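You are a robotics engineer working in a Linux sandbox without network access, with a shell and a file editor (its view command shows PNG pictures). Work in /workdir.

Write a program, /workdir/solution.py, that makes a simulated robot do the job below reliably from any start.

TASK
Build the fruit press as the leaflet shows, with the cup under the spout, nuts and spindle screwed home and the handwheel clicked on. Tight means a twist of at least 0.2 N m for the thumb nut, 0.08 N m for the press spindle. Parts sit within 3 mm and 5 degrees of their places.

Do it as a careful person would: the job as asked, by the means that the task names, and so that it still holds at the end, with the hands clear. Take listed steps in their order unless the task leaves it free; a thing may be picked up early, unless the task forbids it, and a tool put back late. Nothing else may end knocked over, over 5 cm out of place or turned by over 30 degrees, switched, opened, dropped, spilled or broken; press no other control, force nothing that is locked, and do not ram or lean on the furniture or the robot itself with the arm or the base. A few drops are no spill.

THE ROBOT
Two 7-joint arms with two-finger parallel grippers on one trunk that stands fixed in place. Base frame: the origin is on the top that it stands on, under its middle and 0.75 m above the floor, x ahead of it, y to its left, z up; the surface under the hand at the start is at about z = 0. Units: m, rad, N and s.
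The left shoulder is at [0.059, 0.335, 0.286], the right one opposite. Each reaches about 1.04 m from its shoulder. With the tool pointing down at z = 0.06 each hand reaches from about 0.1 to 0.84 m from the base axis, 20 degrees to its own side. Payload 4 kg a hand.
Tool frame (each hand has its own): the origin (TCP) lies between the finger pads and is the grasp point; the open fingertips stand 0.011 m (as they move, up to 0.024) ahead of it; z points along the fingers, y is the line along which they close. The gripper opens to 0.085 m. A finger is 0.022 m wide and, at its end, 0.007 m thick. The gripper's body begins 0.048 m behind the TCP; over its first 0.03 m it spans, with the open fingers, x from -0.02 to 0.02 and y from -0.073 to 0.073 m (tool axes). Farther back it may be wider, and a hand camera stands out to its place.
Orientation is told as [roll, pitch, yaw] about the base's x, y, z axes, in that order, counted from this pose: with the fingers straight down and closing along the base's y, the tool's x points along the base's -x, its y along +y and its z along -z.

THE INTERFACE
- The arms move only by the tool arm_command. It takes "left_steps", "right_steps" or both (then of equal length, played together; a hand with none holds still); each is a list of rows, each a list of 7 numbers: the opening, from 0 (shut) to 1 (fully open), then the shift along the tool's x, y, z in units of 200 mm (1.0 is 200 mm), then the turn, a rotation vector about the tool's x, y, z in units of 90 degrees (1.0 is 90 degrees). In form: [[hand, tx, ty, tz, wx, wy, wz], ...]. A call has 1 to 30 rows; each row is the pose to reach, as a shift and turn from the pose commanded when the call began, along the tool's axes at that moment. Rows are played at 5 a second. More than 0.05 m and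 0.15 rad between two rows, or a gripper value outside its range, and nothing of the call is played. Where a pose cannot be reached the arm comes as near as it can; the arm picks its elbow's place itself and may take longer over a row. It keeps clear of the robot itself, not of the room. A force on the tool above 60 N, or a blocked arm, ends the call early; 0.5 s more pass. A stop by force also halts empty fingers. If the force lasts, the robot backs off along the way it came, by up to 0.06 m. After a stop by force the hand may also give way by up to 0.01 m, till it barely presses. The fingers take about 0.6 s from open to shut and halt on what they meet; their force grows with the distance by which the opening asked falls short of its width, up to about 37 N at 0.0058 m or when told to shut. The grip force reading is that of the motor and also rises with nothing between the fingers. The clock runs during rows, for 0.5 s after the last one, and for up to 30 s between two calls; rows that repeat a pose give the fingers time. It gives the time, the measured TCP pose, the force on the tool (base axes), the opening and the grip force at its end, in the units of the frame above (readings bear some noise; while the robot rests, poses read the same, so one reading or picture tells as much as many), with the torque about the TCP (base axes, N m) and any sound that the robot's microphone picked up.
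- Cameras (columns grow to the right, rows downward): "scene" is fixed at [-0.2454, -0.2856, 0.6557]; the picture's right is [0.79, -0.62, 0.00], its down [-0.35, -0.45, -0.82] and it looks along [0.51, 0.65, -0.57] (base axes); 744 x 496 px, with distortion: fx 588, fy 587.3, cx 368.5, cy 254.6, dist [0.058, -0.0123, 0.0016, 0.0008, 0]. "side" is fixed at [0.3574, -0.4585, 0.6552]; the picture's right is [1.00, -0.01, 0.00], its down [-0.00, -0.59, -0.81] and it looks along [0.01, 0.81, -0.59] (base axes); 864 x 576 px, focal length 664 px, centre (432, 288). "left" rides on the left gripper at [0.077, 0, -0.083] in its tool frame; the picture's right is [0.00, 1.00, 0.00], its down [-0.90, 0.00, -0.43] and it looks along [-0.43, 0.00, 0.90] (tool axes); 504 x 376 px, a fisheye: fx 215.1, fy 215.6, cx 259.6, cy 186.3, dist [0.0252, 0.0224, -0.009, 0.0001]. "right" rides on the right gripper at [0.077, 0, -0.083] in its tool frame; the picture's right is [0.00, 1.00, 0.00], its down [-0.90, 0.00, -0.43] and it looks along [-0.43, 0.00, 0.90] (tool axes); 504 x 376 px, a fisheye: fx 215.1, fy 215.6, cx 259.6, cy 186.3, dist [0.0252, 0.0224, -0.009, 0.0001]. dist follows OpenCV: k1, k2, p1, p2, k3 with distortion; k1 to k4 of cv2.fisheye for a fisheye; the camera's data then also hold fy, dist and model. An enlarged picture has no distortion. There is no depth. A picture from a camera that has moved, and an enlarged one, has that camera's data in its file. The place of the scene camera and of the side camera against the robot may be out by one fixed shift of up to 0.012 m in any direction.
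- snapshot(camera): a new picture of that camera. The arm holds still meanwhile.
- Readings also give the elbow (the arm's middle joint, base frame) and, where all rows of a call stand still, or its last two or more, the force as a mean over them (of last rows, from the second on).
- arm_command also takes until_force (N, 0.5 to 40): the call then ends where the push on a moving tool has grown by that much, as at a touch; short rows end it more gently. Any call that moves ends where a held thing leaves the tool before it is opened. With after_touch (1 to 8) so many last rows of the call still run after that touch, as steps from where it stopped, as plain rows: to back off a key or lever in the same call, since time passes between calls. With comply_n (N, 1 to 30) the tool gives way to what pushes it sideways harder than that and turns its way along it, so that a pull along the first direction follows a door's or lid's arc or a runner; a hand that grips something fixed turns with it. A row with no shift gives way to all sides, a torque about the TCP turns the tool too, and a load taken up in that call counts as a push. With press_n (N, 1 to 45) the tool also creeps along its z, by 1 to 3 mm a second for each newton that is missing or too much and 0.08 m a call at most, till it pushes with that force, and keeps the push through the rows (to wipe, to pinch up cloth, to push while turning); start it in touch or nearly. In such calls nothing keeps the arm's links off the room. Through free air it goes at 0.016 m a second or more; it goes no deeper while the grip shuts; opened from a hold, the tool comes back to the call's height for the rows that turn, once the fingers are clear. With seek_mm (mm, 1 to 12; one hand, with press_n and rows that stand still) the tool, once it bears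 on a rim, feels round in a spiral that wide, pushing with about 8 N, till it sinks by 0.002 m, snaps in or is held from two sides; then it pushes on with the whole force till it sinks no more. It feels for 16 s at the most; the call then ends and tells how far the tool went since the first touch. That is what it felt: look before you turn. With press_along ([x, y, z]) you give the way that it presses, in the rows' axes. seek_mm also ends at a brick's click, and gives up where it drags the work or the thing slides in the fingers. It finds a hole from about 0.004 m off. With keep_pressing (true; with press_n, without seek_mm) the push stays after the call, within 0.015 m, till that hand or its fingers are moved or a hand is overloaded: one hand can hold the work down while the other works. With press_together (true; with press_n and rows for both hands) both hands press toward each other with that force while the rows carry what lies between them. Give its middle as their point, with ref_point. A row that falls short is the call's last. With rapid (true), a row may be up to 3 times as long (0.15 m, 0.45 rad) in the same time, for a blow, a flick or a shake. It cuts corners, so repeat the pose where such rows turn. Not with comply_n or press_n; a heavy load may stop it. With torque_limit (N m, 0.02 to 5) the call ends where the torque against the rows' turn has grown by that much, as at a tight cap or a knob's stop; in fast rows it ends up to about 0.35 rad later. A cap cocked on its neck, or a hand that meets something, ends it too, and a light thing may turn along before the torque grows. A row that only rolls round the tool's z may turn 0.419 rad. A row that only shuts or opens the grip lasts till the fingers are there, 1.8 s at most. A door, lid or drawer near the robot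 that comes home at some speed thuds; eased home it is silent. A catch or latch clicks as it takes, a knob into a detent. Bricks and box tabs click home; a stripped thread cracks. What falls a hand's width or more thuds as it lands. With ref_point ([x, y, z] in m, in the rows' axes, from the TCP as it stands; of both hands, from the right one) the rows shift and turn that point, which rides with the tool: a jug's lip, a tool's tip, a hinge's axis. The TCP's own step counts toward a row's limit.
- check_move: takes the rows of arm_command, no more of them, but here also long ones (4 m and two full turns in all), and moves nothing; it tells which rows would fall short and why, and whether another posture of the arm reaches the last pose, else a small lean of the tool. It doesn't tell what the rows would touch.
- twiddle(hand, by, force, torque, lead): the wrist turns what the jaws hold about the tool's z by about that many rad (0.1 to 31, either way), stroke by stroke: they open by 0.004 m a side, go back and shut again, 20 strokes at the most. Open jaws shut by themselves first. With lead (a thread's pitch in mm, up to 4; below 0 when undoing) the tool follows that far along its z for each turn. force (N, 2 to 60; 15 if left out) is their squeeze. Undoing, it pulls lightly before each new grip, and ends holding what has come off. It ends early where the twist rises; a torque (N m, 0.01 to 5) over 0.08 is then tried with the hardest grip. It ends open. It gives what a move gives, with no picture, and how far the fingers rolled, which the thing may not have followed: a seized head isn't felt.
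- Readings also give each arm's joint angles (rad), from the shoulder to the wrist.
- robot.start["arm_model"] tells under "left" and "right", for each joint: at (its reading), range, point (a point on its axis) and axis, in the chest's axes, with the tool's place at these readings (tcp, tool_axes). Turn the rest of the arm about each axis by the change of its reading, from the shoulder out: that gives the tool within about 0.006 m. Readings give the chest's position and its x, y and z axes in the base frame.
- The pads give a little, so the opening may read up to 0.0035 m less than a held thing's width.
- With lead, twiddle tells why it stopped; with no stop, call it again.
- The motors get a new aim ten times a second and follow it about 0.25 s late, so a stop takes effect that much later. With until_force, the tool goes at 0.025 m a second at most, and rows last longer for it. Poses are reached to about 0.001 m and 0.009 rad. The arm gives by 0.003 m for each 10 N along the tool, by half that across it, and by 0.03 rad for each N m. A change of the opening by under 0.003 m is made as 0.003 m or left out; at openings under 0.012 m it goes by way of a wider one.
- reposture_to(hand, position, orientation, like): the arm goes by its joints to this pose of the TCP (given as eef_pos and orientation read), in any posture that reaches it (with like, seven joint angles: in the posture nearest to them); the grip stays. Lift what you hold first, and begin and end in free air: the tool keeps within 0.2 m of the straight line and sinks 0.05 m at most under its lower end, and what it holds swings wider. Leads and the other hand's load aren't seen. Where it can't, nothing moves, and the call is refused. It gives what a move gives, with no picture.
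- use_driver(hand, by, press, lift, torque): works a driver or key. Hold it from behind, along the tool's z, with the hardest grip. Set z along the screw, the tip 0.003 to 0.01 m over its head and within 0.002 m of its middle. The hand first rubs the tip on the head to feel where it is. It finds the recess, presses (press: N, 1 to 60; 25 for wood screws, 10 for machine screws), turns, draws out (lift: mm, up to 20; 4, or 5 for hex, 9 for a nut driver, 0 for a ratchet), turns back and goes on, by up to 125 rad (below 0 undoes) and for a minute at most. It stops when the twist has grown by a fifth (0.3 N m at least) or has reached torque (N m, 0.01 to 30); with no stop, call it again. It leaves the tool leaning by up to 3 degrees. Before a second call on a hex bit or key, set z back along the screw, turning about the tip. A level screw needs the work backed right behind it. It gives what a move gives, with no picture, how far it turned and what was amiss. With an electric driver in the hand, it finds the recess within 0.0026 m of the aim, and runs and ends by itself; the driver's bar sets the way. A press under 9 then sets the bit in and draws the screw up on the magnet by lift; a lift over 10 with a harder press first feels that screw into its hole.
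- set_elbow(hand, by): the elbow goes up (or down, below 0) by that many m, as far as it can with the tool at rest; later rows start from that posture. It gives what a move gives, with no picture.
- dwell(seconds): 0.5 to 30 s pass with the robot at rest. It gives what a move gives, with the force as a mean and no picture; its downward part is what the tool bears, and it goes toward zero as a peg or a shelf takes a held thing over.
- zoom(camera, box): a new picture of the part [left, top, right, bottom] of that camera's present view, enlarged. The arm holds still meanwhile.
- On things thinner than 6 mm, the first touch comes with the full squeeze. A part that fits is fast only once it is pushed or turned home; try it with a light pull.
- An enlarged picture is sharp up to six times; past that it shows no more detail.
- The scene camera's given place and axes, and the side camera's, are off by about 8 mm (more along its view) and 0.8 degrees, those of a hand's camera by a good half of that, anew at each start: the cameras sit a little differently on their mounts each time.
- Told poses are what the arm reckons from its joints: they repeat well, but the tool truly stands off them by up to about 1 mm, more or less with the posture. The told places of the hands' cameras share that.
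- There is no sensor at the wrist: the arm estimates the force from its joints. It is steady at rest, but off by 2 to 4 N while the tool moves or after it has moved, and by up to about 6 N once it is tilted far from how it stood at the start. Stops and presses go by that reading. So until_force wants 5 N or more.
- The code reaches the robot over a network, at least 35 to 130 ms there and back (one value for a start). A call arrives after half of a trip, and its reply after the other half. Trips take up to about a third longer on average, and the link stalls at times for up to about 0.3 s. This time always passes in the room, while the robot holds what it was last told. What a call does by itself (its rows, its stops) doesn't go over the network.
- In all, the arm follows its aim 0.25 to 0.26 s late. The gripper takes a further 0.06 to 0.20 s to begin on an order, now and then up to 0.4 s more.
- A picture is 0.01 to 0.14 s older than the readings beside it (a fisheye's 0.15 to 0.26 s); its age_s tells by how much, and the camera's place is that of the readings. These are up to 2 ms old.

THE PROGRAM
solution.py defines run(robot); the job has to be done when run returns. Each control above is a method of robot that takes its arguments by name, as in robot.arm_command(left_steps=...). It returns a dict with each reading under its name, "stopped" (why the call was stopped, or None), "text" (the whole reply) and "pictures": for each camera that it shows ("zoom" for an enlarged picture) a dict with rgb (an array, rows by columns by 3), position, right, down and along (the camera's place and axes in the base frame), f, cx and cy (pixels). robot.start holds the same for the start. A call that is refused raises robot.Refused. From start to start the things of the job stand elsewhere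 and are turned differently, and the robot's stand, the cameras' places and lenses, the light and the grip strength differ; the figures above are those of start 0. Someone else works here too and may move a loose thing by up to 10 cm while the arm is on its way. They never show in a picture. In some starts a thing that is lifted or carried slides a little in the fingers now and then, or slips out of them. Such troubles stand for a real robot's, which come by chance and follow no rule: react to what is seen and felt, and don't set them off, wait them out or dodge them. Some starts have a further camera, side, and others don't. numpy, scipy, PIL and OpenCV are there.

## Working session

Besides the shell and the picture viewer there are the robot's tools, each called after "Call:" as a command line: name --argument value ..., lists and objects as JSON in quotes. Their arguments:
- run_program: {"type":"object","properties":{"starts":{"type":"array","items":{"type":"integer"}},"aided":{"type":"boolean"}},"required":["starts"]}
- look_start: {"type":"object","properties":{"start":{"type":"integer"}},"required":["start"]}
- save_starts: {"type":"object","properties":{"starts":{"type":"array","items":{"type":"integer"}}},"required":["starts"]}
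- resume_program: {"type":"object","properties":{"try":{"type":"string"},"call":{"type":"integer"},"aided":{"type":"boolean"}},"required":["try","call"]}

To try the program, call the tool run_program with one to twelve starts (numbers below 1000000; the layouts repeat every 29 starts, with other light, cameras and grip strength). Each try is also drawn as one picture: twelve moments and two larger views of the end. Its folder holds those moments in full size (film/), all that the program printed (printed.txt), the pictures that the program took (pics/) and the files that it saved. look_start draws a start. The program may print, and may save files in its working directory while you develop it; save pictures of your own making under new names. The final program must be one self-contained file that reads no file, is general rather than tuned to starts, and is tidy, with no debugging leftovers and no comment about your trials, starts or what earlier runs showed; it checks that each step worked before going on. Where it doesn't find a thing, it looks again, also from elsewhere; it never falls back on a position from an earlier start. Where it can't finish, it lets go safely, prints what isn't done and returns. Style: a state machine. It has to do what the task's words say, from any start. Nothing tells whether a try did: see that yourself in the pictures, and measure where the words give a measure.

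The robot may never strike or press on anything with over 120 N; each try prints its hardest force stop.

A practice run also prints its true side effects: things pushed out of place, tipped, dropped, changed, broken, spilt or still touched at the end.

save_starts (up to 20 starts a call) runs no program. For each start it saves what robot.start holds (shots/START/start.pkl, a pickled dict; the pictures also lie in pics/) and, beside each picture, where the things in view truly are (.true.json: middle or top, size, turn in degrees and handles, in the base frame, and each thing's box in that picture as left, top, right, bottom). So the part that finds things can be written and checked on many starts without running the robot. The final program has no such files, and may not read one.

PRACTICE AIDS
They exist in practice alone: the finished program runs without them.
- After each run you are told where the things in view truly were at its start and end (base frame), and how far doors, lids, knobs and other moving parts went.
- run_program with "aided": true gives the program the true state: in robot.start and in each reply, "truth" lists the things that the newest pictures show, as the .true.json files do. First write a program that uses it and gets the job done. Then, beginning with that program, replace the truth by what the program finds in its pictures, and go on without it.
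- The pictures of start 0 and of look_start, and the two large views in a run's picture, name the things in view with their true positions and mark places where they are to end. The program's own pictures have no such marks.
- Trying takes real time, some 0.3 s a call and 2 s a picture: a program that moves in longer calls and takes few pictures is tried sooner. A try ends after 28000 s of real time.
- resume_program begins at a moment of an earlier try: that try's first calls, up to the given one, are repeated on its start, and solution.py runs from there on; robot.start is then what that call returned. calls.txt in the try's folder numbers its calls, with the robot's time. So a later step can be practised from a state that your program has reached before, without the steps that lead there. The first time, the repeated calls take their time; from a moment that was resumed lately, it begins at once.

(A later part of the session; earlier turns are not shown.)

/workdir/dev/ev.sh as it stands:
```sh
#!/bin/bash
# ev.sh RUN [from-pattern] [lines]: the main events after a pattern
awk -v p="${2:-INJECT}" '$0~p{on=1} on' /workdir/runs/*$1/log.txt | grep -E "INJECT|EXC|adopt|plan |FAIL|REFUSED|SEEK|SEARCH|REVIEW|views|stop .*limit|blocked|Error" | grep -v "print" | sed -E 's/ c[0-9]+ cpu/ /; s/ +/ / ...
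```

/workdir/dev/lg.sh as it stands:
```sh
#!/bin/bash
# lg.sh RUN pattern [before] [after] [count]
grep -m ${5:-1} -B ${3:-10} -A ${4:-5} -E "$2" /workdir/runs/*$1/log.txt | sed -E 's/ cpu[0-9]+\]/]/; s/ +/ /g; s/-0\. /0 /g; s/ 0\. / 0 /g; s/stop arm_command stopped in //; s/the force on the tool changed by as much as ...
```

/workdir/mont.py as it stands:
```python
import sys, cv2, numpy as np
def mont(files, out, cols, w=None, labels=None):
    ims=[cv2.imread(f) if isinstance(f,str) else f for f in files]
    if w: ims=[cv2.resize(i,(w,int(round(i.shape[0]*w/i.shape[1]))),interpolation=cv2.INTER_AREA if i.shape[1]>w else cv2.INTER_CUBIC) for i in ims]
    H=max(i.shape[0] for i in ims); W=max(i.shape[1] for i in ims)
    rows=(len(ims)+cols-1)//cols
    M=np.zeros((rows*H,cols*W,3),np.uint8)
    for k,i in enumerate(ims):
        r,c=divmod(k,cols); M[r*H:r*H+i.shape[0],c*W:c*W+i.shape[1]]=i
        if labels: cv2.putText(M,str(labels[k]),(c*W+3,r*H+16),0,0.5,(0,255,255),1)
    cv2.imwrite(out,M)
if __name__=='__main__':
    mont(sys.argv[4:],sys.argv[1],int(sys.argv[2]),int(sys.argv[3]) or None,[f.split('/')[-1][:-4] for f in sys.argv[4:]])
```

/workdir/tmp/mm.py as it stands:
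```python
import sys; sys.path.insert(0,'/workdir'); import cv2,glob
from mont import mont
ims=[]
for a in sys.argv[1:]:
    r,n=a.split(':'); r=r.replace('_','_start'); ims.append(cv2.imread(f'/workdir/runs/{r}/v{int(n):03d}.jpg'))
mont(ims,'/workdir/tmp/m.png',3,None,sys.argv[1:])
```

Call:
run_program --starts '[3,9,32,38,59,62,95,99,101,106]' --aided true

```text
start 3: the program ran to its end; ended at 534 s after 191 calls; force stops 0; side effects: none; picture: runs/039_start3/film.png
truly, at the start (base frame, m): press stand middle [0.326, -0.008, 0.101], turned -90.0 degrees; juice cup middle [0.248, 0.326, 0.02], turned -77.0 degrees; juice pan middle [0.365, 0.179, 0.012], turned -95.0 degrees; oak stave middle [0.198, -0.253, 0.047], turned -80.0 degrees; oak stave middle [0.21, -0.324, 0.047], turned -80.0 degrees; oak stave middle [0.237, -0.246, 0.047], turned -80.0 degrees; oak stave middle [0.25, -0.317, 0.047], turned -80.0 degrees; oak stave middle [0.276, -0.239, 0.047], turned -80.0 degrees; oak stave middle [0.289, -0.31, 0.047], turned -80.0 degrees; basket hoop middle [0.038, 0.121, 0.008], turned -95.0 degrees; press plunger middle [0.083, -0.183, 0.039], turned 32.0 degrees; press yoke middle [0.185, -0.048, 0.01], turned -89.0 degrees; thumb nut middle [0.112, -0.002, 0.008], turned 72.0 degrees; thumb nut middle [0.1, -0.066, 0.008], turned 36.0 degrees; press spindle middle [0.379, -0.359, 0.014], turned -6.0 degrees; handwheel middle [0.451, -0.254, 0.009], turned -5.0 degrees
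truly, at the end (base frame, m): press stand middle [0.326, -0.008, 0.101], turned -90.0 degrees; juice cup middle [0.248, 0.326, 0.02], turned -77.0 degrees; juice pan middle [0.365, 0.179, 0.012], turned -95.0 degrees; oak stave middle [0.198, -0.253, 0.047], turned -80.0 degrees; oak stave middle [0.21, -0.324, 0.047], turned -80.0 degrees; oak stave middle [0.237, -0.246, 0.047], turned -80.0 degrees; oak stave middle [0.25, -0.317, 0.047], turned -80.0 degrees; oak stave middle [0.276, -0.239, 0.047], turned -80.0 degrees; oak stave middle [0.289, -0.31, 0.047], turned -80.0 degrees; basket hoop middle [0.038, 0.121, 0.008], turned -95.0 degrees; press plunger middle [0.083, -0.183, 0.039], turned 32.0 degrees; press yoke middle [0.185, -0.048, 0.01], turned -89.0 degrees; thumb nut middle [0.112, -0.002, 0.008], turned 72.0 degrees; thumb nut middle [0.1, -0.066, 0.008], turned 36.0 degrees; press spindle middle [0.379, -0.359, 0.014], turned -6.0 degrees; handwheel middle [0.451, -0.254, 0.009], turned -5.0 degrees
ABORT
Not done: cup, pan, stave 1, stave 2, stave 3, stave 4, stave 5, stave 6, hoop, plunger, yoke, thumb nut 1, thumb nut 2, spindle, handwheel

start 9: the program ran to its end; ended at 801 s after 441 calls; force stops 0; side effects: none; picture: runs/039_start9/film.png
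truly, at the start (base frame, m): press stand middle [0.353, -0.045, 0.101], turned -80.0 degrees; juice cup middle [0.352, 0.388, 0.02], turned -101.0 degrees; juice pan middle [0.326, 0.186, 0.012], turned -89.0 degrees; oak stave middle [0.154, -0.23, 0.047], turned -78.0 degrees; oak stave middle [0.168, -0.3, 0.047], turned -78.0 degrees; oak stave middle [0.193, -0.221, 0.047], turned -78.0 degrees; oak stave middle [0.207, -0.292, 0.047], turned -78.0 degrees; oak stave middle [0.232, -0.213, 0.047], turned -78.0 degrees; oak stave middle [0.247, -0.284, 0.047], turned -78.0 degrees; basket hoop middle [0.083, 0.176, 0.008], turned -127.0 degrees; press plunger middle [0.38, -0.21, 0.039], turned -90.0 degrees; press yoke middle [0.178, -0.019, 0.01], turned -84.0 degrees; thumb nut middle [0.166, 0.285, 0.008], turned -127.0 degrees; thumb nut middle [0.104, 0.061, 0.008], turned -172.0 degrees; press spindle middle [0.414, -0.325, 0.014], turned -107.0 degrees; handwheel middle [0.593, -0.298, 0.009], turned 134.0 degrees
truly, at the end (base frame, m): press stand middle [0.353, -0.045, 0.101], turned -80.0 degrees; juice cup middle [0.289, -0.057, 0.033], turned -53.0 degrees; juice pan middle [0.37, -0.042, 0.072], turned -79.0 degrees; oak stave middle [0.412, -0.015, 0.099], turned -49.0 degrees; oak stave middle [0.345, -0.027, 0.099], turned 71.0 degrees; oak stave middle [0.374, -0.001, 0.099], turned -169.0 degrees; oak stave middle [0.352, -0.066, 0.099], turned -49.0 degrees; oak stave middle [0.389, -0.08, 0.099], turned -169.0 degrees; oak stave middle [0.42, -0.054, 0.099], turned -109.0 degrees; basket hoop middle [0.381, -0.041, 0.129], turned -79.0 degrees; press plunger middle [0.38, -0.21, 0.039], turned -90.0 degrees; press yoke middle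 [0.178, -0.019, 0.01], turned -84.0 degrees; thumb nut middle [0.166, 0.285, 0.008], turned -127.0 degrees; thumb nut middle [0.104, 0.061, 0.008], turned -172.0 degrees; press spindle middle [0.414, -0.325, 0.014], turned -107.0 degrees; handwheel middle [0.593, -0.298, 0.009], turned 134.0 degrees
ABORT
Not done: plunger, yoke, thumb nut 1, thumb nut 2, spindle, handwheel

start 32: the program ran to its end; ended at 920 s after 511 calls; force stops 0; side effects: none; picture: runs/039_start32/film.png
truly, at the start (base frame, m): press stand middle [0.326, -0.008, 0.101], turned -90.0 degrees; juice cup middle [0.248, 0.326, 0.02], turned -77.0 degrees; juice pan middle [0.365, 0.179, 0.012], turned -95.0 degrees; oak stave middle [0.198, -0.253, 0.047], turned -80.0 degrees; oak stave middle [0.21, -0.324, 0.047], turned -80.0 degrees; oak stave middle [0.237, -0.246, 0.047], turned -80.0 degrees; oak stave middle [0.25, -0.317, 0.047], turned -80.0 degrees; oak stave middle [0.276, -0.239, 0.047], turned -80.0 degrees; oak stave middle [0.289, -0.31, 0.047], turned -80.0 degrees; basket hoop middle [0.038, 0.121, 0.008], turned -95.0 degrees; press plunger middle [0.083, -0.183, 0.039], turned 32.0 degrees; press yoke middle [0.185, -0.048, 0.01], turned -89.0 degrees; thumb nut middle [0.112, -0.002, 0.008], turned 72.0 degrees; thumb nut middle [0.1, -0.066, 0.008], turned 36.0 degrees; press spindle middle [0.379, -0.359, 0.014], turned -6.0 degrees; handwheel middle [0.451, -0.254, 0.009], turned -5.0 degrees
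truly, at the end (base frame, m): press stand middle [0.326, -0.008, 0.101], turned -90.0 degrees; juice cup middle [0.261, -0.008, 0.033], turned -70.0 degrees; juice pan middle [0.344, -0.008, 0.072], turned -89.0 degrees; oak stave middle [0.392, -0.027, 0.099], turned -119.0 degrees; oak stave middle [0.323, 0.011, 0.099], turned -119.0 degrees; oak stave middle [0.357, 0.032, 0.099], turned -179.0 degrees; oak stave middle [0.323, -0.028, 0.099], turned -60.0 degrees; oak stave middle [0.357, -0.048, 0.099], turned -180.0 degrees; oak stave middle [0.391, 0.012, 0.099], turned -59.0 degrees; basket hoop middle [0.358, -0.008, 0.129], turned -150.0 degrees; press plunger middle [0.083, -0.183, 0.039], turned 32.0 degrees; press yoke middle [0.185, -0.048, 0.01], turned -89.0 degrees; thumb nut middle [0.112, -0.002, 0.008], turned 72.0 degrees; thumb nut middle [0.1, -0.066, 0.008], turned 36.0 degrees; press spindle middle [0.379, -0.359, 0.014], turned -6.0 degrees; handwheel middle [0.451, -0.254, 0.009], turned -5.0 degrees
ABORT
Not done: plunger, yoke, thumb nut 1, thumb nut 2, spindle, handwheel

start 38: the program ran to its end; ended at 1516 s after 705 calls; force stops 0; side effects: none; picture: runs/039_start38/film.png
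truly, at the start (base frame, m): press stand middle [0.353, -0.045, 0.101], turned -80.0 degrees; juice cup middle [0.352, 0.388, 0.02], turned -101.0 degrees; juice pan middle [0.326, 0.186, 0.012], turned -89.0 degrees; oak stave middle [0.154, -0.23, 0.047], turned -78.0 degrees; oak stave middle [0.168, -0.3, 0.047], turned -78.0 degrees; oak stave middle [0.193, -0.221, 0.047], turned -78.0 degrees; oak stave middle [0.207, -0.292, 0.047], turned -78.0 degrees; oak stave middle [0.232, -0.213, 0.047], turned -78.0 degrees; oak stave middle [0.247, -0.284, 0.047], turned -78.0 degrees; basket hoop middle [0.083, 0.176, 0.008], turned -127.0 degrees; press plunger middle [0.38, -0.21, 0.039], turned -90.0 degrees; press yoke middle [0.178, -0.019, 0.01], turned -84.0 degrees; thumb nut middle [0.166, 0.285, 0.008], turned -127.0 degrees; thumb nut middle [0.104, 0.061, 0.008], turned -172.0 degrees; press spindle middle [0.414, -0.325, 0.014], turned -107.0 degrees; handwheel middle [0.593, -0.298, 0.009], turned 134.0 degrees
truly, at the end (base frame, m): press stand middle [0.353, -0.045, 0.101], turned -80.0 degrees; juice cup middle [0.289, -0.057, 0.033], turned -90.0 degrees; juice pan middle [0.371, -0.042, 0.072], turned -78.0 degrees; oak stave middle [0.414, -0.012, 0.099], turned -48.0 degrees; oak stave middle [0.346, -0.027, 0.099], turned -108.0 degrees; oak stave middle [0.376, -0.001, 0.099], turned -168.0 degrees; oak stave middle [0.354, -0.065, 0.099], turned -48.0 degrees; oak stave middle [0.392, -0.079, 0.099], turned -167.0 degrees; oak stave middle [0.422, -0.052, 0.099], turned -108.0 degrees; basket hoop middle [0.333, 0.106, 0.015], turned 77.0 degrees; press plunger middle [0.38, -0.21, 0.039], turned -90.0 degrees; press yoke middle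 [0.178, -0.019, 0.01], turned -84.0 degrees; thumb nut middle [0.166, 0.285, 0.008], turned -127.0 degrees; thumb nut middle [0.104, 0.061, 0.008], turned -172.0 degrees; press spindle middle [0.414, -0.325, 0.014], turned -107.0 degrees; handwheel middle [0.593, -0.298, 0.009], turned 134.0 degrees
ABORT
Not done: hoop, plunger, yoke, thumb nut 1, thumb nut 2, spindle, handwheel

start 59: the program ran to its end; ended at 367 s after 174 calls; force stops 0; side effects: none; picture: runs/039_start59/film.png
truly, at the start (base frame, m): press stand middle [0.341, -0.033, 0.101], turned -89.0 degrees; juice cup middle [0.246, 0.115, 0.02], turned 84.0 degrees; juice pan middle [0.373, 0.179, 0.012], turned -91.0 degrees; oak stave middle [0.214, -0.184, 0.047], turned -102.0 degrees; oak stave middle [0.199, -0.255, 0.047], turned -102.0 degrees; oak stave middle [0.253, -0.192, 0.047], turned -102.0 degrees; oak stave middle [0.238, -0.263, 0.047], turned -102.0 degrees; oak stave middle [0.292, -0.2, 0.047], turned -102.0 degrees; oak stave middle [0.278, -0.271, 0.047], turned -102.0 degrees; basket hoop middle [0.055, 0.17, 0.008], turned 112.0 degrees; press plunger middle [0.4, -0.217, 0.039], turned -77.0 degrees; press yoke middle [0.148, -0.02, 0.01], turned 121.0 degrees; thumb nut middle [0.34, 0.345, 0.008], turned 94.0 degrees; thumb nut middle [0.129, -0.245, 0.008], turned 22.0 degrees; press spindle middle [0.111, -0.15, 0.014], turned 179.0 degrees; handwheel middle [0.615, -0.304, 0.009], turned 128.0 degrees
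truly, at the end (base frame, m): press stand middle [0.341, -0.033, 0.101], turned -89.0 degrees; juice cup middle [0.246, 0.115, 0.02], turned 84.0 degrees; juice pan middle [0.373, 0.179, 0.012], turned -91.0 degrees; oak stave middle [0.214, -0.184, 0.047], turned -102.0 degrees; oak stave middle [0.199, -0.255, 0.047], turned -102.0 degrees; oak stave middle [0.253, -0.192, 0.047], turned -102.0 degrees; oak stave middle [0.238, -0.263, 0.047], turned -102.0 degrees; oak stave middle [0.292, -0.2, 0.047], turned -102.0 degrees; oak stave middle [0.278, -0.271, 0.047], turned -102.0 degrees; basket hoop middle [0.055, 0.17, 0.008], turned 113.0 degrees; press plunger middle [0.4, -0.217, 0.039], turned -77.0 degrees; press yoke middle [0.148, -0.02, 0.01], turned 121.0 degrees; thumb nut middle [0.34, 0.345, 0.008], turned 94.0 degrees; thumb nut middle [0.129, -0.245, 0.008], turned 22.0 degrees; press spindle middle [0.111, -0.15, 0.014], turned 179.0 degrees; handwheel middle [0.615, -0.304, 0.009], turned 128.0 degrees
Not done: cup, pan, stave 1, stave 2, stave 3, stave 4, stave 5, stave 6, hoop, plunger, yoke, thumb nut 1, thumb nut 2, spindle, handwheel

start 62: the program ran to its end; ended at 849 s after 514 calls; force stops 0; side effects: none; picture: runs/039_start62/film.png
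truly, at the start (base frame, m): press stand middle [0.391, 0.013, 0.101], turned -83.0 degrees; juice cup middle [0.327, 0.268, 0.02], turned 90.0 degrees; juice pan middle [0.483, 0.351, 0.012], turned -37.0 degrees; oak stave middle [0.286, -0.213, 0.047], turned -93.0 degrees; oak stave middle [0.282, -0.285, 0.047], turned -93.0 degrees; oak stave middle [0.326, -0.215, 0.047], turned -93.0 degrees; oak stave middle [0.322, -0.287, 0.047], turned -93.0 degrees; oak stave middle [0.366, -0.217, 0.047], turned -93.0 degrees; oak stave middle [0.362, -0.289, 0.047], turned -93.0 degrees; basket hoop middle [0.196, 0.203, 0.008], turned -15.0 degrees; press plunger middle [0.112, 0.027, 0.039], turned 61.0 degrees; press yoke middle [0.232, 0.013, 0.01], turned -92.0 degrees; thumb nut middle [0.143, -0.062, 0.008], turned 151.0 degrees; thumb nut middle [0.168, -0.293, 0.008], turned 32.0 degrees; press spindle middle [0.459, -0.194, 0.014], turned -84.0 degrees; handwheel middle [0.558, -0.271, 0.009], turned -46.0 degrees
truly, at the end (base frame, m): press stand middle [0.391, 0.013, 0.101], turned -83.0 degrees; juice cup middle [0.327, 0.006, 0.033], turned 45.0 degrees; juice pan middle [0.408, 0.015, 0.072], turned -83.0 degrees; oak stave middle [0.458, 0.002, 0.099], turned -112.0 degrees; oak stave middle [0.384, 0.033, 0.099], turned -113.0 degrees; oak stave middle [0.415, 0.057, 0.099], turned 7.0 degrees; oak stave middle [0.389, -0.007, 0.099], turned -53.0 degrees; oak stave middle [0.426, -0.022, 0.099], turned 7.0 degrees; oak stave middle [0.452, 0.041, 0.099], turned -53.0 degrees; basket hoop middle [0.421, 0.018, 0.129], turned 97.0 degrees; press plunger middle [0.112, 0.027, 0.039], turned 61.0 degrees; press yoke middle [0.232, 0.013,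 0.01], turned -92.0 degrees; thumb nut middle [0.143, -0.062, 0.008], turned 151.0 degrees; thumb nut middle [0.168, -0.293, 0.008], turned 32.0 degrees; press spindle middle [0.459, -0.194, 0.014], turned -84.0 degrees; handwheel middle [0.558, -0.271, 0.009], turned -46.0 degrees
ABORT
Not done: plunger, yoke, thumb nut 1, thumb nut 2, spindle, handwheel

start 95: the program ran to its end; ended at 878 s after 378 calls; force stops 0; side effects: none; picture: runs/039_start95/film.png
truly, at the start (base frame, m): press stand middle [0.394, 0.22, 0.101], turned -93.0 degrees; juice cup middle [0.107, 0.473, 0.02], turned -171.0 degrees; juice pan middle [0.4, 0.428, 0.012], turned 9.0 degrees; oak stave middle [0.255, 0.004, 0.047], turned -97.0 degrees; oak stave middle [0.247, -0.068, 0.047], turned -97.0 degrees; oak stave middle [0.295, -0.001, 0.047], turned -97.0 degrees; oak stave middle [0.286, -0.072, 0.047], turned -97.0 degrees; oak stave middle [0.335, -0.005, 0.047], turned -97.0 degrees; oak stave middle [0.326, -0.077, 0.047], turned -97.0 degrees; basket hoop middle [0.408, 0.603, 0.008], turned 80.0 degrees; press plunger middle [0.426, 0.025, 0.039], turned -81.0 degrees; press yoke middle [0.111, 0.173, 0.01], turned -97.0 degrees; thumb nut middle [0.227, 0.156, 0.008], turned 4.0 degrees; thumb nut middle [0.247, 0.425, 0.008], turned -171.0 degrees; press spindle middle [0.482, -0.157, 0.014], turned 172.0 degrees; handwheel middle [0.562, -0.083, 0.009], turned -70.0 degrees
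truly, at the end (base frame, m): press stand middle [0.394, 0.22, 0.101], turned -93.0 degrees; juice cup middle [0.107, 0.473, 0.02], turned -171.0 degrees; juice pan middle [0.4, 0.428, 0.012], turned 9.0 degrees; oak stave middle [0.255, 0.004, 0.047], turned -97.0 degrees; oak stave middle [0.247, -0.068, 0.047], turned -97.0 degrees; oak stave middle [0.295, -0.001, 0.047], turned -97.0 degrees; oak stave middle [0.286, -0.072, 0.047], turned -97.0 degrees; oak stave middle [0.335, -0.005, 0.047], turned -97.0 degrees; oak stave middle [0.326, -0.077, 0.047], turned -97.0 degrees; basket hoop middle [0.269, 0.346, 0.008], turned -17.0 degrees; press plunger middle [0.426, 0.025, 0.039], turned -81.0 degrees; press yoke middle [0.111, 0.173, 0.01], turned -97.0 degrees; thumb nut middle [0.227, 0.156, 0.008], turned 4.0 degrees; thumb nut middle [0.247, 0.425, 0.008], turned -171.0 degrees; press spindle middle [0.482, -0.157, 0.014], turned 172.0 degrees; handwheel middle [0.562, -0.083, 0.009], turned -70.0 degrees
ABORT
Not done: cup, pan, stave 1, stave 2, stave 3, stave 4, stave 5, stave 6, hoop, plunger, yoke, thumb nut 1, thumb nut 2, spindle, handwheel

start 99: the program ran to its end; ended at 937 s after 518 calls; force stops 0; side effects: none; picture: runs/039_start99/film.png
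truly, at the start (base frame, m): press stand middle [0.34, 0.014, 0.101], turned -4.0 degrees; juice cup middle [0.143, 0.099, 0.02], turned 91.0 degrees; juice pan middle [0.407, 0.209, 0.012], turned -85.0 degrees; oak stave middle [0.215, -0.16, 0.047], turned -94.0 degrees; oak stave middle [0.21, -0.232, 0.047], turned -94.0 degrees; oak stave middle [0.255, -0.163, 0.047], turned -94.0 degrees; oak stave middle [0.25, -0.235, 0.047], turned -94.0 degrees; oak stave middle [0.295, -0.165, 0.047], turned -94.0 degrees; oak stave middle [0.29, -0.237, 0.047], turned -94.0 degrees; basket hoop middle [0.2, 0.252, 0.008], turned -177.0 degrees; press plunger middle [0.424, -0.172, 0.039], turned -170.0 degrees; press yoke middle [0.12, -0.065, 0.01], turned -102.0 degrees; thumb nut middle [0.282, 0.376, 0.008], turned -44.0 degrees; thumb nut middle [0.352, -0.323, 0.008], turned -173.0 degrees; press spindle middle [0.237, -0.311, 0.014], turned -175.0 degrees; handwheel middle [0.567, -0.36, 0.009], turned -120.0 degrees
truly, at the end (base frame, m): press stand middle [0.34, 0.014, 0.101], turned -4.0 degrees; juice cup middle [0.336, -0.051, 0.033], turned 144.0 degrees; juice pan middle [0.342, 0.03, 0.072], turned -4.0 degrees; oak stave middle [0.365, 0.076, 0.099], turned -34.0 degrees; oak stave middle [0.32, 0.011, 0.099], turned -34.0 degrees; oak stave middle [0.303, 0.046, 0.099], turned -94.0 degrees; oak stave middle [0.36, 0.007, 0.099], turned 26.0 degrees; oak stave middle [0.383, 0.04, 0.099], turned -94.0 degrees; oak stave middle [0.323, 0.082, 0.099], turned 26.0 degrees; basket hoop middle [0.344, 0.043, 0.135], turned 117.0 degrees; press plunger middle [0.424, -0.172, 0.039], turned -170.0 degrees; press yoke middle [0.12, -0.065, 0.01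], turned -102.0 degrees; thumb nut middle [0.282, 0.376, 0.008], turned -44.0 degrees; thumb nut middle [0.352, -0.323, 0.008], turned -173.0 degrees; press spindle middle [0.237, -0.311, 0.014], turned -175.0 degrees; handwheel middle [0.567, -0.36, 0.009], turned -120.0 degrees
ABORT
Not done: plunger, yoke, thumb nut 1, thumb nut 2, spindle, handwheel

start 101: the program ran to its end; ended at 1175 s after 471 calls; force stops 0; side effects: none; picture: runs/039_start101/film.png
truly, at the start (base frame, m): press stand middle [0.374, 0.069, 0.101], turned -80.0 degrees; juice cup middle [0.34, 0.445, 0.02], turned -148.0 degrees; juice pan middle [0.412, 0.285, 0.012], turned -94.0 degrees; oak stave middle [0.269, -0.166, 0.047], turned -81.0 degrees; oak stave middle [0.28, -0.237, 0.047], turned -81.0 degrees; oak stave middle [0.309, -0.16, 0.047], turned -81.0 degrees; oak stave middle [0.32, -0.231, 0.047], turned -81.0 degrees; oak stave middle [0.348, -0.154, 0.047], turned -81.0 degrees; oak stave middle [0.359, -0.225, 0.047], turned -81.0 degrees; basket hoop middle [0.235, 0.345, 0.008], turned 173.0 degrees; press plunger middle [0.5, -0.31, 0.039], turned -70.0 degrees; press yoke middle [0.151, 0.111, 0.01], turned 116.0 degrees; thumb nut middle [0.28, 0.234, 0.008], turned 36.0 degrees; thumb nut middle [0.2, -0.268, 0.008], turned 152.0 degrees; press spindle middle [0.137, -0.042, 0.014], turned -127.0 degrees; handwheel middle [0.443, -0.112, 0.009], turned -168.0 degrees
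truly, at the end (base frame, m): press stand middle [0.374, 0.069, 0.101], turned -80.0 degrees; juice cup middle [0.34, 0.445, 0.02], turned -148.0 degrees; juice pan middle [0.412, 0.285, 0.012], turned -94.0 degrees; oak stave middle [0.269, -0.166, 0.047], turned -81.0 degrees; oak stave middle [0.28, -0.237, 0.047], turned -81.0 degrees; oak stave middle [0.309, -0.16, 0.047], turned -81.0 degrees; oak stave middle [0.32, -0.231, 0.047], turned -81.0 degrees; oak stave middle [0.348, -0.154, 0.047], turned -81.0 degrees; oak stave middle [0.359, -0.225, 0.047], turned -81.0 degrees; basket hoop middle [0.219, 0.125, 0.008], turned 30.0 degrees; press plunger middle [0.5, -0.31, 0.039], turned -70.0 degrees; press yoke middle [0.151, 0.111, 0.01], turned 116.0 degrees; thumb nut middle [0.28, 0.234, 0.008], turned 36.0 degrees; thumb nut middle [0.2, -0.268, 0.008], turned 152.0 degrees; press spindle middle [0.13, -0.037, 0.014], turned 143.0 degrees; handwheel middle [0.443, -0.112, 0.009], turned -168.0 degrees
ABORT
Not done: cup, pan, stave 1, stave 2, stave 3, stave 4, stave 5, stave 6, hoop, plunger, yoke, thumb nut 1, thumb nut 2, spindle, handwheel

start 106: the program ran to its end; ended at 1448 s after 686 calls; force stops 0; side effects: none; picture: runs/039_start106/film.png
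truly, at the start (base frame, m): press stand middle [0.337, 0.261, 0.101], turned -106.0 degrees; juice cup middle [0.234, 0.578, 0.02], turned -49.0 degrees; juice pan middle [0.372, 0.47, 0.012], turned -90.0 degrees; oak stave middle [0.229, 0.09, 0.047], turned -91.0 degrees; oak stave middle [0.228, 0.018, 0.047], turned -91.0 degrees; oak stave middle [0.269, 0.089, 0.047], turned -91.0 degrees; oak stave middle [0.268, 0.017, 0.047], turned -91.0 degrees; oak stave middle [0.309, 0.088, 0.047], turned -91.0 degrees; oak stave middle [0.308, 0.016, 0.047], turned -91.0 degrees; basket hoop middle [0.111, 0.548, 0.008], turned 71.0 degrees; press plunger middle [0.46, -0.108, 0.039], turned -86.0 degrees; press yoke middle [0.161, 0.292, 0.01], turned 91.0 degrees; thumb nut middle [0.044, 0.23, 0.008], turned 33.0 degrees; thumb nut middle [0.072, 0.16, 0.008], turned -175.0 degrees; press spindle middle [0.273, -0.073, 0.014], turned -177.0 degrees; handwheel middle [0.432, 0.059, 0.009], turned -78.0 degrees
truly, at the end (base frame, m): press stand middle [0.337, 0.261, 0.101], turned -106.0 degrees; juice cup middle [0.272, 0.28, 0.033], turned -118.0 degrees; juice pan middle [0.353, 0.257, 0.072], turned -105.0 degrees; oak stave middle [0.393, 0.225, 0.099], turned -135.0 degrees; oak stave middle [0.337, 0.281, 0.099], turned 45.0 degrees; oak stave middle [0.376, 0.293, 0.099], turned -14.0 degrees; oak stave middle [0.328, 0.243, 0.099], turned -75.0 degrees; oak stave middle [0.355, 0.215, 0.099], turned -15.0 degrees; oak stave middle [0.404, 0.264, 0.099], turned -75.0 degrees; basket hoop middle [0.207, 0.471, 0.008], turned 127.0 degrees; press plunger middle [0.46, -0.108, 0.039], turned -86.0 degrees; press yoke middle [0.161, 0.292, 0.01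], turned 91.0 degrees; thumb nut middle [0.044, 0.23, 0.008], turned 33.0 degrees; thumb nut middle [0.072, 0.16, 0.008], turned -175.0 degrees; press spindle middle [0.273, -0.073, 0.014], turned -177.0 degrees; handwheel middle [0.432, 0.059, 0.009], turned -78.0 degrees
ABORT
Not done: hoop, plunger, yoke, thumb nut 1, thumb nut 2, spindle, handwheel
```

```bash
cd /workdir; rm -rf runs/039*/pics; for s in 3 59 95 101; do echo "== $s"; bash dev/ev.sh 039_start$s "CHOOSE" 40 170 | grep -v -E "REVIEW|views" | head -16; done
```

```text
== 3
[224 96] EXC Setback the hand has no room where it is to go
[272 107] EXC Setback the hand has no room where it is to go
[321 117] EXC Setback the hand has no room where it is to go
[376 131] EXC Setback the hand has no room where it is to go
[438 147] EXC Setback the hand has no room where it is to go
[486 160] EXC Setback the hand has no room where it is to go
[534 175] EXC Setback the hand has no room where it is to go
== 59
[214 96] EXC Setback the hand has no room where it is to go
[286 110] EXC Setback the hand has no room where it is to go
[290 112] EXC Setback the hand has no room where it is to go
[293 114] EXC Setback the hand has no room where it is to go
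[297 116] EXC Setback the hand has no room where it is to go
[301 118] EXC Setback the hand has no room where it is to go
[305 120] EXC Setback the hand has no room where it is to go
[308 121] EXC Setback the hand has no room where it is to go
[308 122] EXC Setback the hand has no room where it is to go
[308 124] EXC Setback the hand has no room where it is to go
[308 126] EXC Setback the hand has no room where it is to go
[308 127] EXC Setback the hand has no room where it is to go
[308 129] EXC Setback the hand has no room where it is to go
[308 130] EXC Setback the hand has no room where it is to go
[308 131] EXC Setback the hand has no room where it is to go
[308 132] EXC Setback the hand has no room where it is to go
== 95
[248 96] v61 many hoop FAIL 0.04 -> [235 324 49 97 60 -41]
[248 99] adopt True hoop 0.89 [284 350 -0 0 0 7] next ['0.46', '0.46']
[297 109] v66 measure hoop FAIL 0.31 -> [209 314 48 -90 0 2]
[297 109] EXC Setback the hoop is not where it seemed to be
[320 111] v69 many hoop FAIL 0.21 -> [211 318 50 -93 -2 1]
[320 114] adopt True hoop 0.88 [217 280 -0 0 0 62] next ['0.44', '0.44']
[392 130] v75 measure hoop FAIL 0.20 -> [218 312 48 -90 0 -0]
[392 130] EXC Setback the hoop is not where it seemed to be
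[420 134] v78 many hoop FAIL 0.06 -> [223 312 50 -86 1 2]
[420 138] adopt True hoop 0.84 [238 265 0 0 0 3] next ['0.50', '0.49']
[489 153] v83 measure hoop FAIL 0.02 -> [222 318 48 90 60 -45]
[489 153] EXC Setback the hoop is not where it seemed to be
[523 156] v86 many hoop FAIL 0.05 -> [223 323 48 89 61 -42]
[523 159] adopt True hoop 0.88 [264 357 -0 0 0 18] next ['0.45', '0.43']
[589 176] v91 measure hoop FAIL 0.29 -> [207 304 48 -90 0 2 ]
[589 176] EXC Setback the hoop is not where it seemed to be
== 101
[247 97] v55 many spindle FAIL 0.47 -> [122 -64 14 -1 89 57]
[247 98] v55 many hoop FAIL 0.04 -> [ 230 -42 51 -89 -62 -138]
[247 121] adopt False hoop 0.50 [183 -14 16 8 -11 95] next ['0.40', '0.33']
[247 121] SEARCH cup right 
[308 141] adopt False hoop 0.54 [ 272 -224 48 90 0 -83] next ['0.43', '0.39']
[308 141] SEARCH cup right 
[351 172] adopt True hoop 0.64 [416 276 20 -3 10 -62 ] next ['0.54', '0.52']
[441 187] v94 many spindle FAIL 0.43 -> [ 119 -63 12 -177 89 -124]
[533 223] EXC Setback the fingers did not close on the hoop
[560 226] v101 many hoop FAIL 0.51 (0.51 0.54 of 2) -> [419 283 16 -5 -8 178]
[600 242] EXC Setback the fingers did not close on the hoop
[628 244] v106 many hoop FAIL 0.51 (0.51 0.52 of 3) -> [ 421 283 19 -7 -6 -178]
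[666 259] EXC Setback the fingers did not close on the hoop
[695 261] v111 many hoop FAIL 0.54 (0.54 0.57 of 4) -> [ 420 284 19 -8 -11 -180 ]
[712 272] v112 measure hoop FAIL 0.54 (0.54 0.65 of 7) -> [ 420 284 20 -7 -8 -178]
[712 272] EXC Setback the hoop is not where it seemed to be
```

```bash
cd /workdir; for s in 99 38 106 9 32 62; do echo "== $s"; bash dev/ev.sh 039_start$s "INJECT" 60 170 | grep -v -E "REVIEW|views" | head -20; done
```

```text
== 99
[838 128] INJECT hoop 0.70 [333 116 201 -0 0 124]
[841 128] EXC Slipped injected
[874 136] adopt True hoop 0.83 [213 154 0 0 0 56] next ['0.44', '0.43']
[874 138] plan hoop hoop left cost 10 w 12 lean 0 0 [ 213 154 0 0 0 -123] [343 43 121 0 0 26 ]
== 38
[724 115] INJECT hoop 0.70 [321 56 248 -3 -1 -5]
[727 115] EXC Slipped injected
[757 150] adopt True hoop 0.88 [ 277 92 22 -175 -6 -106 ] next ['0.75', '0.75']
[757 191] plan hoop hoop left cost 55 w 3 lean 30 59 RELAY [ 277 92 22 -172 0 -165] [305 167 48 -90 -60 135 ]
[836 193] v131 measure hoop FAIL 0.05 -> [305 167 48 -90 -60 135]
[836 193] EXC Setback the hoop is not where it seemed to be
[867 197] v134 many hoop FAIL 0.12 -> [303 167 45 -86 -58 132 ]
[867 218] adopt True hoop 0.78 [ 225 166 15 -180 0 -144] next ['0.62', '0.60']
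[867 262] plan hoop hoop left cost 56 w 3 lean 48 50 RELAY [ 225 166 15 -180 0 95] [309 174 48 90 60 -45 ]
[947 264] v139 measure hoop FAIL 0.10 -> [308 175 48 90 60 -46]
[947 264] EXC Setback the hoop is not where it seemed to be
[981 266] v142 many hoop FAIL 0.17 -> [309 174 49 87 58 -44]
[981 285] adopt True hoop 0.69 [ 266 128 15 -180 0 -161] next ['0.67', '0.62']
[981 320] plan hoop hoop right cost 56 w 3 lean 48 50 RELAY [ 266 128 15 -180 0 138] [303 159 48 -90 -60 -45 ]
[1056 322] v147 measure hoop FAIL 0.09 -> [303 159 48 -90 -60 -48]
[1056 322] EXC Setback the hoop is not where it seemed to be
[1090 325] v150 many hoop FAIL 0.18 -> [304 157 49 -88 -60 -46]
[1090 348] adopt True hoop 0.79 [ 363 178 15 -180 0 -178 ] next ['0.64', '0.57']
[1090 383] plan hoop hoop right cost 56 w 3 lean 48 50 RELAY [ 363 178 15 -180 0 -58 ] [352 169 48 90 60 135 ]
[1172 385] v155 measure hoop FAIL 0.16 -> [355 169 48 90 60 139]
== 106
[436 145] INJECT hoop flipped
[436 146] plan cup cup left cost 1 w 42 lean 12 12 [ 234 578 0 0 0 -127] [273 279 14 0 0 163]
[490 150] plan pan pan left cost 0 w 3 lean 0 0 [ 384 470 0 0 0 -179] [364 252 60 0 0 163]
[544 154] plan stave_1 stave right cost 4 w 36 lean 0 0 [309 88 11 0 0 89 ] [355 214 64 0 0 164]
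[608 158] plan stave_2 stave left cost 3 w 36 lean 0 0 [269 89 12 0 0 89 ] [375 290 64 0 0 164]
[664 161] plan stave_3 stave right cost 0 w 8 lean 0 0 [229 89 12 -0 0 -91 ] [ 392 225 64 0 0 -135]
[717 164] plan stave_4 stave left cost 0 w 8 lean 0 0 [307 16 11 0 0 89 ] [403 263 64 0 0 104]
[773 168] plan stave_5 stave right cost 0 w 8 lean 0 0 [267 17 11 -0 0 -91 ] [326 243 64 0 0 -75]
[813 171] plan stave_6 stave left cost 0 w 8 lean 0 0 [227 17 12 0 0 89 ] [ 337 281 64 0 0 -135]
[888 178] plan hoop hoop left cost 10 w 12 lean 12 12 [111 548 -0 0 0 -18] [365 253 121 0 0 104]
[901 208] plan hoop hoop left cost 54 w 3 lean 36 59 RELAY [112 548 15 180 0 -18] [ 173 526 48 -90 0 -135 ]
[973 211] v151 measure hoop FAIL 0.04 -> [ 174 528 48 -90 0 -138]
[973 211] EXC Setback the hoop is not where it seemed to be
[1006 213] v154 many hoop FAIL 0.22 -> [ 171 524 47 -89 -3 -135]
[1006 214] adopt True hoop 0.83 [ 204 486 15 180 0 -140] next ['0.69', '0.69']
[1006 245] plan hoop hoop left cost 55 w 3 lean 48 50 RELAY [ 204 486 15 -180 0 99] [174 525 48 90 0 45 ]
[1074 246] v159 measure hoop FAIL 0.15 -> [175 523 48 90 0 44]
[1074 246] EXC Setback the hoop is not where it seemed to be
[1105 248] v162 many hoop FAIL 0.12 -> [174 524 49 92 -1 42]
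[1105 249] adopt True hoop 0.82 [ 228 496 14 -180 0 -126] next ['0.70', '0.68']
== 9
[671 105] INJECT hoop 0.63 [313 80 219 0 -0 -45 ]
[675 105] EXC Slipped injected
[702 143] adopt True hoop 0.91 [ 310 103 5 5 -4 -133] next ['0.50', '0.50']
[702 144] plan hoop hoop right cost 8 w 12 lean 7 0 [310 103 5 0 7 106] [ 381 -40 121 0 0 -169]
== 32
== 62
[662 107] INJECT hoop 0.70 [375 88 255 -1 -1 112]
[665 107] EXC Slipped injected
[698 139] adopt False hoop 0.46 [ 584 43 130 -159 80 12] next ['0.41', '0.37']
[698 139] SEARCH hoop right 
[764 157] adopt True hoop 0.97 [447 343 0 0 0 23] next ['0.49', '0.48']
[764 159] plan hoop hoop left cost 9 w 12 lean 12 12 [447 343 0 0 0 -36] [421 17 121 0 0 127]
```

```bash
cd /workdir; export OMP_NUM_THREADS=1 OPENCV_FOR_THREADS_NUM=1; bash dev/lg.sh 039_start99 "plan hoop hoop left cost 10" 0 32; bash dev/lg.sh 039_start38 "v131 measure" 14 1; bash dev/lg.sh 039_start59 "EXC Setback" 14 16; python3 tmp/mm.py 039_38:128 039_38:129 039_38:130 039_38:131 039_106:150 039_106:151
```

```text
[874 c489] plan hoop hoop left cost 10.7 w 12 lean 0 0 [ 213.5 154.3 0.5 0 0 -123.7] [343. 43.2 121. 0 0. 26. ]
[874 c489] APPROACH hoop left 
[893 c493] v137 measure hoop OK 1.00 (1.00 0.59 of 1) d [-0.2 -0.3 -0.2 0 0 0 ] -> [ 213.4 154.7 0.3 0 0 -123.8]
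[893 c493] GRIP hoop left 
[902 c499] v138 measure hoop OK 0.95 d [ 0 0.2 -0.2 0 0 0 ] -> [ 213.5 154.5 0.1 0 0 -123.8]
[908 c502] CARRY hoop left 
[908 c503] v139 held hoop OK 1.00 d [-0.2 0.3 -0.4 0.1 0 0.1] -> [ 214.7 155.3 34.3 0 0.1 -124.1]
[922 c507] SEAT hoop left 
[922 c508] v140 base pan OK 0.97 d [ 0.1 0.1 0 0 0. 0 ] -> [343. 43. 60. 0 0 -94.]
[922 c509] v141 held hoop OK 0.99 d [-0.2 0.3 -0.3 0.2 0.1 0 ] -> [342.5 43.5 169.6 0 0 25.9]
[925 c511] v142 base pan OK 1.00 d [ 0.1 0 0 0 0. 0 ] -> [343. 43. 60. 0 0 -94.]
[925 c512] v143 held hoop OK 1.00 d [-0.2 0.3 -0.3 0 0 0. ] -> [343.2 43.2 140.1 0 0 25.9]
[927 c513] CHECK hoop left 
[931 c516] v144 measure hoop OK 0.74 (0.74 0.72 of 5) d [-2.1 1.6 0.3 3. 1.5 2.4] -> [342. 43.2 121.3 3.1 1.5 28.2]
[931 c516] CHOOSE hoop left 
[931 c516] print hoop: in place
[931 c516] ABORT
[931 c516] FINISH hoop left 
[937 c518] print Not done: plunger, yoke, thumb nut 1, thumb nut 2, spindle, handwheel
[937 c518] END 
 stand [341.8 44. 0 0 0 -93.8] 
 leaflet [517.5 27.5 0 0. 0 0. ] 
 leaflet [ 535. -680. 0 0. 0 0.] 
 rack [ 252.6 -199.1 0.1 -0.1 0 86.4] 
 stave [ 325.7 78.5 64. 0 0 -154. ] 
 stave [360.3 7.5 64. 0 0. 26. ] 
 stave [320.9 10.2 64. 0 0. -34. ] 
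 stave [382.4 40.2 64. 0 0 86. ] 
 stave [303.6 45.7 64. 0 0 -94. ] 
 stave [365.1 75.7 64. 0 0 146. ] 
 yoke [120.6 -65.3 -0.1 0 0. 78.1] 
 plunger [ 424.4 -171.3 0 0 0 -3.1] 
 holder [ 425.4 -265.1 0 0. 0 0 ] 
[757 c448] v126 many yoke OK 0.90 d [-0.5 -0.6 -0.9 -0.8 -0.1 -0.1] -> [179.1 -19.3 -1. -0.8 -0.1 96.1]
[757 c448] adopt True hoop 0.88 [ 277.4 92.3 22.5 -175.8 -6.2 -106. ] next ['0.75', '0.75']
[757 c448] CHOOSE hoop right 
[757 c448] plan hoop hoop left cost 55.8 w 3.5 lean 30 59 RELAY [ 277.4 92.3 22.5 -172.5 0.5 -165.8] [305.7 167.4 48.5 -90. -60. 135. ]
[757 c448] APPROACH hoop right 
[802 c455] v127 measure hoop OK 0.91 (0.91 0.69 of 1) d [ 0.7 0.1 0 0. 0 -0.1] -> [ 276.7 92.2 22.4 -172.5 0.5 -165.6]
[802 c455] GRIP hoop left 
[806 c457] v128 measure hoop OK 0.88 d [-0.5 0.2 0.1 0 0. 0.1] -> [ 277.2 92.6 22.3 -172.5 0.5 -165.8]
[818 c465] CARRY hoop left 
[818 c466] v129 held hoop OK 0.92 d [-0.1 -0.4 1. 0.2 1.2 0.1] -> [ 277.5 92.3 56.3 -172.2 -0.7 -166.2]
[829 c470] PUT_DOWN hoop left 
[829 c471] v130 held hoop OK 0.98 d [0 -0.4 0.9 0.4 1.2 -0.1] -> [305.5 167.4 73.4 -89.7 -60. 134.9]
[833 c473] row 7 (left hand): TOUCH None
[833 c473] CHECK hoop left 
[836 c476] v131 measure hoop FAIL 0.05 d [-0.1 -0.2 0.2 0.1 -0.1 0 ] -> [305.7 167. 48.5 -90. -60. 135.1]
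[836 c476] EXC Setback the hoop is not where it seemed to be
[130 c79] lens [ 4.5 1.7 -11.1 4.5 -2.2 8.3] [0 1. -8.9 -5. 1.6 -1.2] [ 370.7 -30.5 0 0. 0 -179.3] [685. 462.5] [0.9, 0.85, 0.88, 0.86]
[130 c79] TAKE_STOCK left 
[130 c79] adopt True pan 0.90 [386.2 178.7 0 0 0 179.7] next []
[130 c79] adopt True rack 0.79 [ 245.7 -228.3 -0.1 0.1 0 78.6] next ['0.51', '0.49']
[130 c79] adopt True yoke 0.87 [148.6 -20.6 -0.1 0 0 120.8] next ['0.53', '0.27']
[130 c79] adopt True hoop 0.87 [ 53.2 171.1 0 0 0 22.4] next ['0.18', '0.14']
[130 c79] adopt True plunger 0.90 [ 400.1 -217.2 0 0 0 7.5] next ['0.32', '0.31']
[130 c79] adopt True holder 0.91 [ 374.4 -314.7 0 0. 0 0 ] next ['0.48', '0.46']
[130 c79] adopt True cup 0.87 [243.4 116.7 0 0 0. 7.5] next ['0.33', '0.32']
[130 c79] adopt True handwheel 0.86 [ 614. -303.6 0 0 0 0 ] next []
[130 c79] adopt True nut 0.97 [ 130.2 -246.3 0 0 0. 0 ] next ['0.96', '0.87']
[130 c79] adopt True nut 0.96 [338.5 346.5 0 0 0. 0 ] next ['0.31']
[130 c79] adopt True spindle 0.81 [ 83.9 -146.7 14. -179.8 90. 178.8] next ['0.61', '0.52']
[130 c79] APPROACH cup left 
[162 c80] EXC Setback the hand has no room where it is to go
[162 c80] print approach: the hand has no room where it is to go
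[162 c80] RECOVER cup left 
[162 c80] CHOOSE cup left 
[162 c80] REVIEW cup left [ 53.2 171.1 25. ]
[204 c90] views [48, 49, 50]
[204 c90] v50 many hoop OK 0.92 d [-0.6 -2.1 -1.5 0.4 0.2 0.1] -> [ 55.2 170.2 -1.5 0.4 0.2 82.5]
[204 c90] APPROACH cup right 
[214 c92] EXC Setback the hand has no room where it is to go
[214 c92] print approach: the hand has no room where it is to go
[214 c92] RECOVER cup left 
[214 c92] CHOOSE cup left 
[214 c92] REVIEW cup left [ 53.2 171.1 25. ]
[251 c108] views [51, 52, 53]
[251 c108] v53 many hoop OK 0.77 (0.77 0.77 of 5) d [ 0.7 -1.3 0.3 1.5 -0.7 0.2] -> [ 54.5 171.6 0.3 1.5 -0.7 82.6]
[251 c108] APPROACH cup left 
[264 c112] v54 measure hoop OK 0.95 (0.95 0.54 of 1) d [-0.1 -3.2 0.1 0 0 0 ] -> [ 56.4 170.6 0.1 0 0 82.4]
```

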